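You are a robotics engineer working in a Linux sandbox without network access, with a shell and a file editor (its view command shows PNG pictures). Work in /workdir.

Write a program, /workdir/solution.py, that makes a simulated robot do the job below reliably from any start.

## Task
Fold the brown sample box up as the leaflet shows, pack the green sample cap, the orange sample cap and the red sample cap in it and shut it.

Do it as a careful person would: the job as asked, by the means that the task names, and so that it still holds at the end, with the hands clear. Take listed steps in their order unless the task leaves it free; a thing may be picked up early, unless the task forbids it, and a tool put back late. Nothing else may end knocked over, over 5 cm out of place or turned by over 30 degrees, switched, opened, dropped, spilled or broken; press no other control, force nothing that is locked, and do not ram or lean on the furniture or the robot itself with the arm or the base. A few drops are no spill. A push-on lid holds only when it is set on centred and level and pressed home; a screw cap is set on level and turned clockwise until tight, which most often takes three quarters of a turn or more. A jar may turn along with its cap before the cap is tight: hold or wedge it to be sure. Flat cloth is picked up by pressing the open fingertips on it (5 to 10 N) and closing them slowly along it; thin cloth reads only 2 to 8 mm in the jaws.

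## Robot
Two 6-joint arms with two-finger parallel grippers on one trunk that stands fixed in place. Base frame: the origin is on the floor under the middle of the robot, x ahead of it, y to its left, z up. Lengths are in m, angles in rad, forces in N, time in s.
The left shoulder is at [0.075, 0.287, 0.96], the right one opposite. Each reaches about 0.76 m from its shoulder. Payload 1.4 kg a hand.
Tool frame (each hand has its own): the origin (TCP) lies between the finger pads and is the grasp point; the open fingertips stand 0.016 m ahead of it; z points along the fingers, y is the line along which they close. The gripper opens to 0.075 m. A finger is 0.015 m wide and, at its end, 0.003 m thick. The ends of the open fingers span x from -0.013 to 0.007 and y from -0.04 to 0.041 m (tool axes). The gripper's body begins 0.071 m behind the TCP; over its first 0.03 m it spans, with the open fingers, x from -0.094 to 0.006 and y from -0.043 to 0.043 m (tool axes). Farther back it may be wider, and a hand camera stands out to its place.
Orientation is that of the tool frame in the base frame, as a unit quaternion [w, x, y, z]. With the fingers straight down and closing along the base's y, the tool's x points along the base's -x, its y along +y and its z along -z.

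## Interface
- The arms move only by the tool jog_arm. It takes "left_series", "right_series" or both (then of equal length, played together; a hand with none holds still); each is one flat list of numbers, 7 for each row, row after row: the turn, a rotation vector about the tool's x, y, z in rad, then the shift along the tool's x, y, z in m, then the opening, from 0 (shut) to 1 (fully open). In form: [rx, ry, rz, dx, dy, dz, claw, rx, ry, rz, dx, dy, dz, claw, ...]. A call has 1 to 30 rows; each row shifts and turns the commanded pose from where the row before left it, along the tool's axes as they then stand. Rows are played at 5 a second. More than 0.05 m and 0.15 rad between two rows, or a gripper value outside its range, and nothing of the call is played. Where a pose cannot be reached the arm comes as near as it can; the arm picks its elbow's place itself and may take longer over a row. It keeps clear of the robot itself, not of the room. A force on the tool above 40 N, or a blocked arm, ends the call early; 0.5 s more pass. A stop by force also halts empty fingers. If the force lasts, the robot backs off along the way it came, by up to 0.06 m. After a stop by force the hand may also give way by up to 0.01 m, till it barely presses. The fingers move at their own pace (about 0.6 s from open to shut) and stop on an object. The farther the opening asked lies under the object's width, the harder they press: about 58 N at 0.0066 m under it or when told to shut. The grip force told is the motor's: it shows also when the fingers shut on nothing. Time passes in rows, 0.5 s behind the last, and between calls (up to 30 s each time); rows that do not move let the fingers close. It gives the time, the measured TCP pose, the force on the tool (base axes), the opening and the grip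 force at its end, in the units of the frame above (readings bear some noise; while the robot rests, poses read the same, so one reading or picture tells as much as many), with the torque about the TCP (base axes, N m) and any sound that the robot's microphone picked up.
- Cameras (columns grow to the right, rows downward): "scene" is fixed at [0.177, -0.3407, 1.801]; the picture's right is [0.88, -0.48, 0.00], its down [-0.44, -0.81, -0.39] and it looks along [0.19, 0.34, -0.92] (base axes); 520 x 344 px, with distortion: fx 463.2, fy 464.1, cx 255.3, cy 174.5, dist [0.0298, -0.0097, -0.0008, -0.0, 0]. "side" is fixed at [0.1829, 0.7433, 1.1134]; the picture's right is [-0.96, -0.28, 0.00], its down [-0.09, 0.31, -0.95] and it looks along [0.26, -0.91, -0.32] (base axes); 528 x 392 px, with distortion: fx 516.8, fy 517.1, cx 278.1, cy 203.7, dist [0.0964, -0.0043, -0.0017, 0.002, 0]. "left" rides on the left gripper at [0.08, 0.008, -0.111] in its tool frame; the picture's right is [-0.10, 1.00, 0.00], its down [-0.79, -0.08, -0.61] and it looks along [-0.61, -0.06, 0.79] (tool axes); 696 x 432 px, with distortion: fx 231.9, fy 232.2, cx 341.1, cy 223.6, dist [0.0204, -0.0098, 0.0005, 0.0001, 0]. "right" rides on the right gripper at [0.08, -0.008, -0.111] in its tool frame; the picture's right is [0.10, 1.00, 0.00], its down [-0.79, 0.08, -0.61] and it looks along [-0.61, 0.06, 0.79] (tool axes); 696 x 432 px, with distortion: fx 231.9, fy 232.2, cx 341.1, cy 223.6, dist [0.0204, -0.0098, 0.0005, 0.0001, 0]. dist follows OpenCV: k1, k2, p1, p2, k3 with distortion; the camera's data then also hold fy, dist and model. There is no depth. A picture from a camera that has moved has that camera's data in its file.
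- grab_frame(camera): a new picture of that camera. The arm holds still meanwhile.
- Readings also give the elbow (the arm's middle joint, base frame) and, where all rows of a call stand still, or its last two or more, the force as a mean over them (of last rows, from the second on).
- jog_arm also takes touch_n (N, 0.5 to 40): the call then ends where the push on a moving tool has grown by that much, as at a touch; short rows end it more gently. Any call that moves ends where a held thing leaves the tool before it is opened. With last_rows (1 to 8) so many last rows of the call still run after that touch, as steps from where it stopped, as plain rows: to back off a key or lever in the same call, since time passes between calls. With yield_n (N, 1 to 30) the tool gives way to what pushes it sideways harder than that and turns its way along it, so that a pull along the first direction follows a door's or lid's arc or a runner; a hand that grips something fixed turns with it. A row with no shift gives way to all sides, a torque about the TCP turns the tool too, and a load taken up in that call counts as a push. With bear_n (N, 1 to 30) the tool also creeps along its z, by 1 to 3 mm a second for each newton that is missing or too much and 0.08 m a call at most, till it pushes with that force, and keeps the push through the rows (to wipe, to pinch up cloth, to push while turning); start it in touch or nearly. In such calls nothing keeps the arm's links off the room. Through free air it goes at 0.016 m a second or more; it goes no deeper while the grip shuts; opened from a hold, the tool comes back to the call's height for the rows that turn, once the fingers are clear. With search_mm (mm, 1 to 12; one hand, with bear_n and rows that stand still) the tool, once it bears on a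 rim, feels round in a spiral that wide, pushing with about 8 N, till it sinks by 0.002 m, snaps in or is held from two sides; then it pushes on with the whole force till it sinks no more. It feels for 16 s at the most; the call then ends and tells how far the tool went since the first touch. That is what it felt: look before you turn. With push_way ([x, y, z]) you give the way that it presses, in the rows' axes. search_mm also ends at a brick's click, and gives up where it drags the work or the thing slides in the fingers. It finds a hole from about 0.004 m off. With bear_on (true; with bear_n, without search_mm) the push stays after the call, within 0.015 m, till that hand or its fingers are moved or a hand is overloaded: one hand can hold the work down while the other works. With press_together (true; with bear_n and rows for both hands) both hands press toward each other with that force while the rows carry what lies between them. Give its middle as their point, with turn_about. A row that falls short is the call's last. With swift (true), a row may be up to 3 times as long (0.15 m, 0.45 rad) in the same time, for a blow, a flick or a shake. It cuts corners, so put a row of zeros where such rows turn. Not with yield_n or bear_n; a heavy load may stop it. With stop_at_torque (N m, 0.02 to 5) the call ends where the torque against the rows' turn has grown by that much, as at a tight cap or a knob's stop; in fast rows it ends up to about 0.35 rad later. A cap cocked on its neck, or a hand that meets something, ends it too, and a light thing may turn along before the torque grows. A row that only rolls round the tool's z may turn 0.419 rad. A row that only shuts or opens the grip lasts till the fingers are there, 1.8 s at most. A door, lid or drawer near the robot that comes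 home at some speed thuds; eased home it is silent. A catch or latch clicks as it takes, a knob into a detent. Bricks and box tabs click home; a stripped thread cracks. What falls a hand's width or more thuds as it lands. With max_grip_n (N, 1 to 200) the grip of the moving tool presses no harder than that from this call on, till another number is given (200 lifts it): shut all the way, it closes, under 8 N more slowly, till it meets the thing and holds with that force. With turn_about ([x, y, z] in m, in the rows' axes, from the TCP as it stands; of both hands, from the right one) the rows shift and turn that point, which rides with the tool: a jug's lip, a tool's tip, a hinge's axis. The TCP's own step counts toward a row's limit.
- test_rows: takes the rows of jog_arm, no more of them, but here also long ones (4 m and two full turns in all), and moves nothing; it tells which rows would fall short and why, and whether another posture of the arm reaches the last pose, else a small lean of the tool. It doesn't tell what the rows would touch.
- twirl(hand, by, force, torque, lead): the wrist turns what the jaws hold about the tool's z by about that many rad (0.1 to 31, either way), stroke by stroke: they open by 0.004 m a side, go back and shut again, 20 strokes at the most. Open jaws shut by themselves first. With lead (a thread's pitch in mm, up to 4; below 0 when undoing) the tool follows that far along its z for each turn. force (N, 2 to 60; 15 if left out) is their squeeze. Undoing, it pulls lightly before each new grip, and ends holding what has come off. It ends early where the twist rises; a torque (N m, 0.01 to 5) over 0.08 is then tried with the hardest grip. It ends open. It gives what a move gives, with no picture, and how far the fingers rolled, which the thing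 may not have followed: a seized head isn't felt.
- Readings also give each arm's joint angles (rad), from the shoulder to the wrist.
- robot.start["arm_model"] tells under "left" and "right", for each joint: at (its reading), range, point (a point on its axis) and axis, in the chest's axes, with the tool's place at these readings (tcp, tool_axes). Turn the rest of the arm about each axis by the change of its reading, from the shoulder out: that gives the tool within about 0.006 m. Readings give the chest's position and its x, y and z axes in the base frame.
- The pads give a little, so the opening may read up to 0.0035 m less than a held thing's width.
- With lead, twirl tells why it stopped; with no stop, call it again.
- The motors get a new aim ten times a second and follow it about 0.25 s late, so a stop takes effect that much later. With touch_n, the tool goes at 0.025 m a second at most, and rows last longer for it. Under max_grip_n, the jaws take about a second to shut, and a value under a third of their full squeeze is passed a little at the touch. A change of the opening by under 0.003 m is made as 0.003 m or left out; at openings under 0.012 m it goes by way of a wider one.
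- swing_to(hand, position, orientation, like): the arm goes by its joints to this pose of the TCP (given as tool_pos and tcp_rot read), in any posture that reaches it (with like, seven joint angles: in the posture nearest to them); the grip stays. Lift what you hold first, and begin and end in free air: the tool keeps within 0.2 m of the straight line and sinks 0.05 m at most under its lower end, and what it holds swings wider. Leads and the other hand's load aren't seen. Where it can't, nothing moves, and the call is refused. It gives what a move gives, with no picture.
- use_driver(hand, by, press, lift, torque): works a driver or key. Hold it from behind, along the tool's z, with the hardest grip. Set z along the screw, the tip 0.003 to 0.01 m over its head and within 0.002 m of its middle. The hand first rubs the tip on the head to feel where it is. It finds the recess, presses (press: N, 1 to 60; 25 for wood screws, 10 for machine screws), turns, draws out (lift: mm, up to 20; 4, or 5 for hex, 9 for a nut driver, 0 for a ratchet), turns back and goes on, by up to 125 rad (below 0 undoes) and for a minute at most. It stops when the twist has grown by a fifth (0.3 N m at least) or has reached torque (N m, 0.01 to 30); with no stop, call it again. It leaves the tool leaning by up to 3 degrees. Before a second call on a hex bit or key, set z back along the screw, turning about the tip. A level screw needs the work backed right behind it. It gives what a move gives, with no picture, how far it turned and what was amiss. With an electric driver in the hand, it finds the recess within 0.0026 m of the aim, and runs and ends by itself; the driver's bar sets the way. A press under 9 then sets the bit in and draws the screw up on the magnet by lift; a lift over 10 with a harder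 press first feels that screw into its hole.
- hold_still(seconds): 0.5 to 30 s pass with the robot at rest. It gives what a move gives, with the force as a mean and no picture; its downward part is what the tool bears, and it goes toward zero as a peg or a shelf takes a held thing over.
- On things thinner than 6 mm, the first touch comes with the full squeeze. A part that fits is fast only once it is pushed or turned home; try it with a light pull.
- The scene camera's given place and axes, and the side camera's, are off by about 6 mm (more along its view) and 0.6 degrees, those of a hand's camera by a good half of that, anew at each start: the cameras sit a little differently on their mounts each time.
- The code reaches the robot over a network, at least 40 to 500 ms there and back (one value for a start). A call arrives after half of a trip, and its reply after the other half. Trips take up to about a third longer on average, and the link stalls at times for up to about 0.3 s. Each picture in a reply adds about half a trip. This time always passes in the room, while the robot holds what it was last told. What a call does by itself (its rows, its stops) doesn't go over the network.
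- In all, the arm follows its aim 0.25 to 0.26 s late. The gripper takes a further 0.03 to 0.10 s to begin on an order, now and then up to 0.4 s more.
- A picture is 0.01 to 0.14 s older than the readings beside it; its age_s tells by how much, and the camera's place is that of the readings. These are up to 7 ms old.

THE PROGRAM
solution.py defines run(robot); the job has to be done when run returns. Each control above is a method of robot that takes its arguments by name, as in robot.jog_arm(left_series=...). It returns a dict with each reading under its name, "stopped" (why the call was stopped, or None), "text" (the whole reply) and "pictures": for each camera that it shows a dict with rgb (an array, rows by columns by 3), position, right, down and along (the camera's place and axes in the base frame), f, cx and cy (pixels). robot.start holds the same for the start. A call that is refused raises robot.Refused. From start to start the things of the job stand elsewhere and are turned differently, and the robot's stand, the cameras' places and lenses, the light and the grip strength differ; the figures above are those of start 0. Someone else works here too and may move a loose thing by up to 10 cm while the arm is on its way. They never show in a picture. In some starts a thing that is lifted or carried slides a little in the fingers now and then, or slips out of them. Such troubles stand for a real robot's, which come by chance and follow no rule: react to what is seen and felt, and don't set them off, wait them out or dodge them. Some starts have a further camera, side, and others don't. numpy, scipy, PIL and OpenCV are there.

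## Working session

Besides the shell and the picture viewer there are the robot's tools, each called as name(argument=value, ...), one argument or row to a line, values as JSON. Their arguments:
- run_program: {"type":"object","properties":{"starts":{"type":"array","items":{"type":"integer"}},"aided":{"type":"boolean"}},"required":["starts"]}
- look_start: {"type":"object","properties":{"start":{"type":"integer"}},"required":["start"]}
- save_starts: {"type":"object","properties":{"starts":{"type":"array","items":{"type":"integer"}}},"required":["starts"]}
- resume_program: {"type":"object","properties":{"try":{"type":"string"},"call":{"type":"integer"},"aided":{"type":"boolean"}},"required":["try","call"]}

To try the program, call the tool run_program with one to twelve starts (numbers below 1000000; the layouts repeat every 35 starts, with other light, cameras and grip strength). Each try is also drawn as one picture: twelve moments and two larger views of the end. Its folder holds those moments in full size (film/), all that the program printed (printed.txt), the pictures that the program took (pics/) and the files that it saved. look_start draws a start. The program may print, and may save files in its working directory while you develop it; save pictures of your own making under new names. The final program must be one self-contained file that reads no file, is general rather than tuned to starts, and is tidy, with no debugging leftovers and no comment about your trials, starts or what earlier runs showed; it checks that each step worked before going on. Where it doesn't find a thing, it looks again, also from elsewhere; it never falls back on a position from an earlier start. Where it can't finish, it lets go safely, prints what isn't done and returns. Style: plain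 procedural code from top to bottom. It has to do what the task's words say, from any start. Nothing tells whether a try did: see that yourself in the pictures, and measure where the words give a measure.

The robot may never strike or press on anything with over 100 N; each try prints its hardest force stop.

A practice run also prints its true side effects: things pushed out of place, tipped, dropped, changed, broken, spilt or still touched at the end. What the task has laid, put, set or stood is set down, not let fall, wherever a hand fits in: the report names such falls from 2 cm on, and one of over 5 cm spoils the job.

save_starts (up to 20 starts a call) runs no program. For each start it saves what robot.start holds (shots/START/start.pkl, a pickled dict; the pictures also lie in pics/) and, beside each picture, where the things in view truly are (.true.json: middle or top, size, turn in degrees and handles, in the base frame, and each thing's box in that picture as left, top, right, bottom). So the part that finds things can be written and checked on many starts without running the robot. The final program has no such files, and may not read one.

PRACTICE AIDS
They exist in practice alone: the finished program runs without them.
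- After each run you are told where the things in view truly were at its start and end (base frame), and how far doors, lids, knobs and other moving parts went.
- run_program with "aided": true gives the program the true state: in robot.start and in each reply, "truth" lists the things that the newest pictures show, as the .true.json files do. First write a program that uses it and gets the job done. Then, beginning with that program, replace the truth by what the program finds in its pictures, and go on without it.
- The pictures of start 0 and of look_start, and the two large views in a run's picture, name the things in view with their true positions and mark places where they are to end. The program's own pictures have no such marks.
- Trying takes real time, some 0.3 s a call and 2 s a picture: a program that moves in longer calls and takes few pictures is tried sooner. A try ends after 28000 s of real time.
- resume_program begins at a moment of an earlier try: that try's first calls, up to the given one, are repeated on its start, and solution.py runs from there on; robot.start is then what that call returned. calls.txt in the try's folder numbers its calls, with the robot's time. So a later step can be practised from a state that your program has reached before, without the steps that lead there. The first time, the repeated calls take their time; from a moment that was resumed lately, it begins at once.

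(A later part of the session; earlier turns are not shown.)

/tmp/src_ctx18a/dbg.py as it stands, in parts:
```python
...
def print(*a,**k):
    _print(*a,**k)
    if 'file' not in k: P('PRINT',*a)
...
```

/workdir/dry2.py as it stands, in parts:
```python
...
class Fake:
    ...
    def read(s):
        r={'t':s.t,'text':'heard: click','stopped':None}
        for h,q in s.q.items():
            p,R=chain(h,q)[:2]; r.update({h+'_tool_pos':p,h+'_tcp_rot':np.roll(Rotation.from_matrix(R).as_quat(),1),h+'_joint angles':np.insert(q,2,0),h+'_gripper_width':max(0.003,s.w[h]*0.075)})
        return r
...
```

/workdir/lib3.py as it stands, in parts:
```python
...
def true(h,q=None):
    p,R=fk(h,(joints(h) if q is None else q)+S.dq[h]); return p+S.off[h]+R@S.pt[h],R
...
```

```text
truly, parts that move: brown sample box lid flap turns from 90 (shut) to 0 (open) degrees: 0 at the start, -5.2 to 106.7 on the way, 83.5 at the end; brown sample box lid turns from 90 (shut) to 0 (open) degrees: -0 at the start, -0.7 to 96 on the way, 96 at the end; brown sample box right lid wing turns from 90 (shut) to 0 (open) degrees: 0 at the start, 0 to 153 on the way, 89.5 at the end; brown sample box left back ear turns from 90 (shut) to 0 (open) degrees: 0 at the start, -29.8 to 144.1 on the way, 89.3 at the end; brown sample box left lid wing turns from 90 (shut) to 0 (open) degrees: 0 at the start, -0.3 to 152.4 on the way, 89.3 at the end; brown sample box back wall turns from 90 (shut) to 0 (open) degrees: -0 at the start, -0.3 to 90.7 on the way, 87.1 at the end; brown sample box left side turns from 90 (shut) to 0 (open) degrees: 0 at the start, 0 to 148.5 on the way, 90.5 at the end; brown sample box right back ear turns from 90 (shut) to 0 (open) degrees: 0 at the start, -30.4 to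 145.2 on the way, 89.3 at the end
green cap: it isn't where it was
The box is folded, packed and shut.

start 298638: the program ran to its end; ended at 1464 s after 672 calls; force stops 0; side effects: none; picture: runs/085_start298638/film.png
truly, at the start (base frame, m): brown sample box middle [0.483, 0.087, 0.741], turned 140.0 degrees; sample cap middle [0.453, 0.343, 0.753], turned -100.0 degrees; brown sample box inside top [0.482, 0.086, 0.743], turned 140.0 degrees; sample cap middle [0.35, -0.315, 0.753], turned 2.0 degrees; sample cap middle [0.55, -0.151, 0.753], turned -170.0 degrees; brown sample box lid flap middle [0.326, -0.103, 0.741], turned to 0.0 degrees (shut 90.0, open 0.0); brown sample box right back ear middle [0.334, 0.098, 0.741], turned to 0.0 degrees (shut 90.0, open 0.0); brown sample box right side middle [0.389, 0.165, 0.741], turned to 0.0 degrees (shut 90.0, open 0.0); brown sample box lid middle [0.375, -0.043, 0.741], turned to -0.0 degrees (shut 90.0, open 0.0); brown sample box right lid wing middle [0.287, 0.026, 0.741], turned to 0.0 degrees (shut 90.0, open 0.0); brown sample box left lid wing middle [0.46, -0.117, 0.741], turned to 0.0 degrees (shut 90.0, open 0.0); brown sample box back wall middle [0.428, 0.02, 0.741], turned to -0.0 degrees (shut 90.0, open 0.0); brown sample box right front ear middle [0.446, 0.233, 0.741], turned to 0.0 degrees (shut 90.0, open 0.0); brown sample box left back ear middle [0.522, -0.057, 0.741], turned to 0.0 degrees (shut 90.0, open 0.0); brown sample box front wall middle [0.539, 0.155, 0.741], turned to -0.0 degrees (shut 90.0, open 0.0); brown sample box wall top middle [0.554, 0.173, 0.741], turned to -0.0 degrees (shut 90.0, open 0.0)
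truly, at the end (base frame, m): brown sample box middle [0.419, -0.066, 0.741], turned 7.0 degrees; sample cap middle [0.357, -0.083, 0.756], turned -90.0 degrees; brown sample box inside top [0.418, -0.064, 0.743], turned 7.0 degrees; sample cap middle [0.416, -0.039, 0.756], turned 9.0 degrees; sample cap middle [0.477, -0.069, 0.756], turned -164.0 degrees; brown sample box left front ear middle [0.351, -0.138, 0.762], turned to 89.5 degrees (shut 90.0, open 0.0); brown sample box wall top middle [0.426, -0.129, 0.783], turned to 89.9 degrees (shut 90.0, open 0.0); brown sample box front wall middle [0.427, -0.132, 0.762], turned to 89.3 degrees (shut 90.0, open 0.0); brown sample box inner wall middle [0.426, -0.125, 0.762], turned to 89.1 degrees (shut 90.0, open 0.0); brown sample box left side middle [0.318, -0.078, 0.762], turned to 89.8 degrees (shut 90.0, open 0.0); brown sample box lid flap middle [0.425, -0.12, 0.76], turned to 83.4 degrees (shut 90.0, open 0.0); brown sample box left lid wing middle [0.321, -0.072, 0.764], turned to 88.8 degrees (shut 90.0, open 0.0); brown sample box lid middle [0.418, -0.059, 0.779], turned to 96.0 degrees (shut 90.0, open 0.0); brown sample box left back ear middle [0.333, -0.012, 0.762], turned to 89.3 degrees (shut 90.0, open 0.0); brown sample box right front ear middle [0.501, -0.119, 0.762], turned to 89.5 degrees (shut 90.0, open 0.0); brown sample box back wall middle [0.411, 0.002, 0.762], turned to 87.1 degrees (shut 90.0, open 0.0)
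truly, parts that move: brown sample box lid flap turns from 90 (shut) to 0 (open) degrees: 0 at the start, -7.7 to 102.1 on the way, 83.4 at the end; brown sample box right back ear turns from 90 (shut) to 0 (open) degrees: 0 at the start, -32.1 to 145 on the way, 89.3 at the end; brown sample box right side turns from 90 (shut) to 0 (open) degrees: 0 at the start, 0 to 149 on the way, 90.3 at the end; brown sample box lid turns from 90 (shut) to 0 (open) degrees: -0 at the start, -2.9 to 96 on the way, 96 at the end; brown sample box right lid wing turns from 90 (shut) to 0 (open) degrees: 0 at the start, -0.3 to 153.1 on the way, 89.6 at the end; brown sample box left lid wing turns from 90 (shut) to 0 (open) degrees: 0 at the start, -0.2 to 151.8 on the way, 88.8 at the end; brown sample box back wall turns from 90 (shut) to 0 (open) degrees: -0 at the start, -0.9 to 90.7 on the way, 87.1 at the end; brown sample box right front ear turns from 90 (shut) to 0 (open) degrees: 0 at the start, -31.4 to 144.9 on the way, 89.5 at the end
The box is folded, packed and shut.
```

```bash
cd /workdir; python3 - <<'E'
from PIL import Image, ImageDraw
import glob, json
fs=sorted(glob.glob('runs/085_*/film/11_*.png'))
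W,H=400,265
M=Image.new('RGB',(W*4,H*3))
for i,f in enumerate(fs):
    im=Image.open(f).convert('RGB').resize((W,H)); ImageDraw.Draw(im).text((4,4),f.split('/')[1],fill=(255,255,0)); M.paste(im,(i%4*W,i//4*H))
M.save('v/ends085.png')
for f in glob.glob('shots/2/**/*.true.json',recursive=True):
    d=json.load(open(f)); d=d if isinstance(d,list) else d.get('things',d)
    for t in d:
        if 'leaflet' in str(t): print(f,str(t)[:160])
import numpy as np, cv2
a,b=[cv2.imread(f) for f in (sorted(glob.glob('runs/085_start937582/film/*.png'))[i] for i in (2,11))]
cv2.imwrite('v/leaf.png',np.hstack([a,b,cv2.absdiff(a,b)*3]))
E
echo; for d in runs/08[345]_*; do grep -c "cap:" $d/printed.txt; done | grep -vc '^0'; cat runs/08[345]_*/printed.txt | sed -E 's/^(green|orange|red) //; s/\(stopped.*//; s/(left|right) hand/hand/' | sort | uniq -c; cmp solution.py /tmp/final_b.py && cmp solution.py runs/085_start298638/solution.py && echo same
```

```text
17
     36 The box is folded, packed and shut.
      1 cap: a move was cut short (out of reach)
      1 cap: it doesn't get down to its place
      5 cap: it isn't where it was
      4 cap: the fingers don't get down beside it
     11 cap: the hand isn't holding the cap, or holds card with it
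      1 lift the right side: a move was cut short 
      1 roll the front wall over and lock it: a move was cut short 
      2 turn the blank round: a move was cut short 
      1 turn the blank round: the left arm can't reach [0.615 0.026 0.793]
same
```

View /workdir/v/ends085.png

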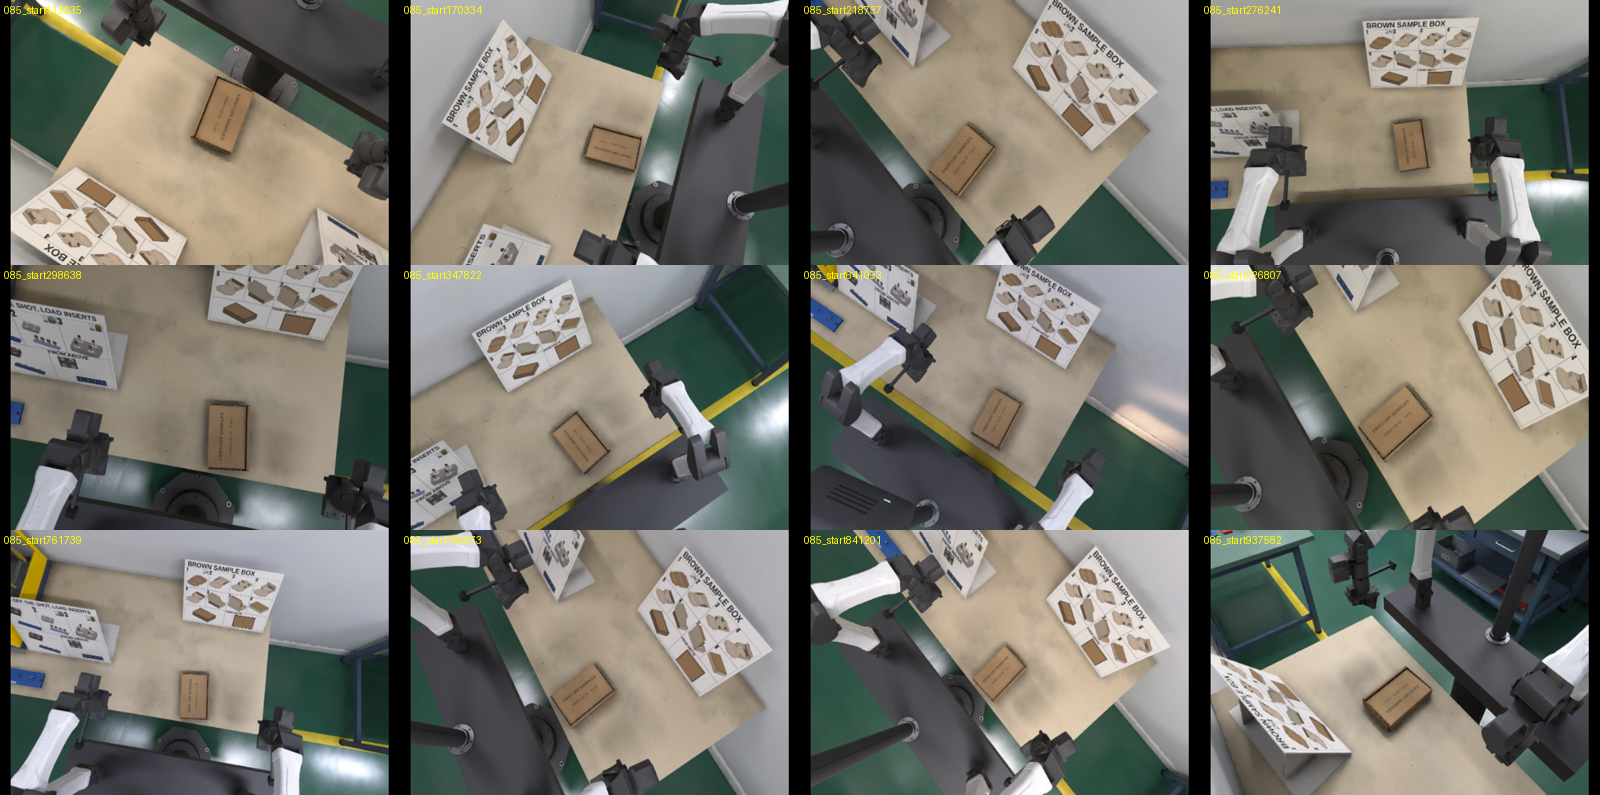

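View /workdir/v/leaf.png

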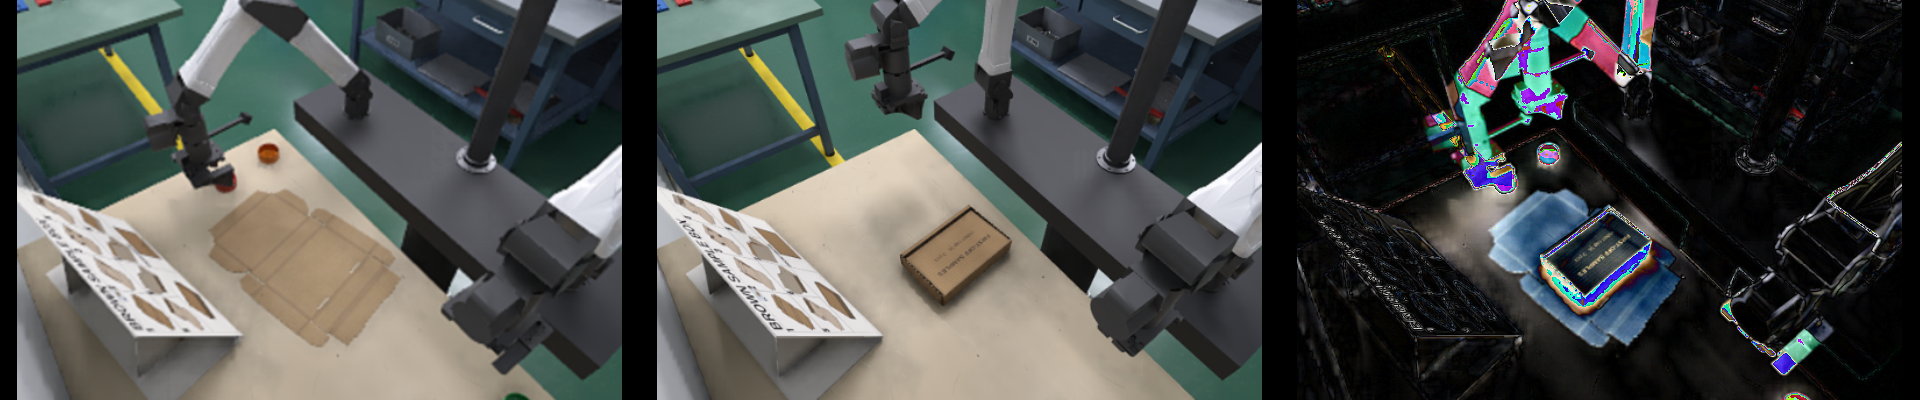

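```bash
cd /workdir; grep -rl "leaflet" shots --include=*.true.json | head -20; python3 - <<'E'
import glob, json
for f in sorted(glob.glob('shots/*/pics/*.true.json')):
    n=int(f.split('/')[1])
    if n%35!=2: continue
    s=open(f).read(); d=json.loads(s)
    d=d if isinstance(d,list) else next(v for v in d.values() if isinstance(v,list))
    print(f,[str(t)[:120] for t in d if 'leaflet' in str(t)])
E
ls runs/085_start937582/pics | head -12
```

```text
shots/1017/pics/000_left.true.json []
shots/1017/pics/000_right.true.json []
shots/1017/pics/000_scene.true.json []
shots/1017/pics/000_side.true.json []
shots/2/pics/000_left.true.json []
shots/2/pics/000_right.true.json []
shots/2/pics/000_scene.true.json []
shots/2/pics/000_side.true.json []
000_left.json
000_left.png
000_right.json
000_right.png
000_scene.json
000_scene.png
000_side.json
000_side.png
002_scene.json
002_scene.png
003_left.json
003_left.png
```

```bash
cd /workdir; python3 - <<'E'
import glob, cv2, numpy as np
fs=sorted(glob.glob('runs/074_start895827/film/*.png')); print(fs[0],fs[-1])
a,b=cv2.imread(fs[0]),cv2.imread(fs[-1])
r1=np.hstack([a,b,cv2.absdiff(a,b)])
fs=sorted(glob.glob('runs/074_start6337/film/*.png'))
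a,b=cv2.imread(fs[0]),cv2.imread(fs[-1])
r2=np.hstack([a,b,cv2.absdiff(a,b)])
cv2.imwrite('v/leaf.png',cv2.resize(np.vstack([r1,r2]),None,fx=.8,fy=.8))
E
ls runs/085_start937582/pics | grep -E "scene|side" | grep png
```

```text
runs/074_start895827/film/00_0s.png runs/074_start895827/film/11_1440s.png
000_scene.png
000_side.png
002_scene.png
```

View /workdir/v/leaf.png

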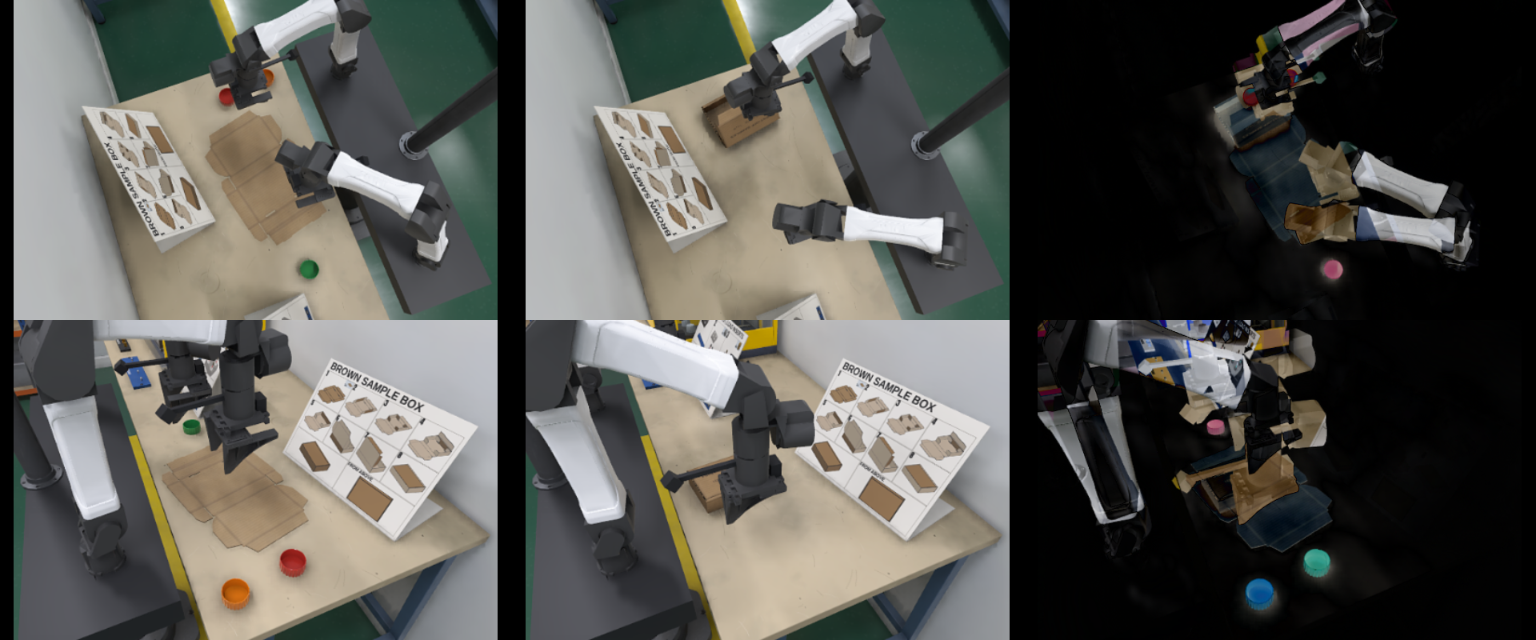

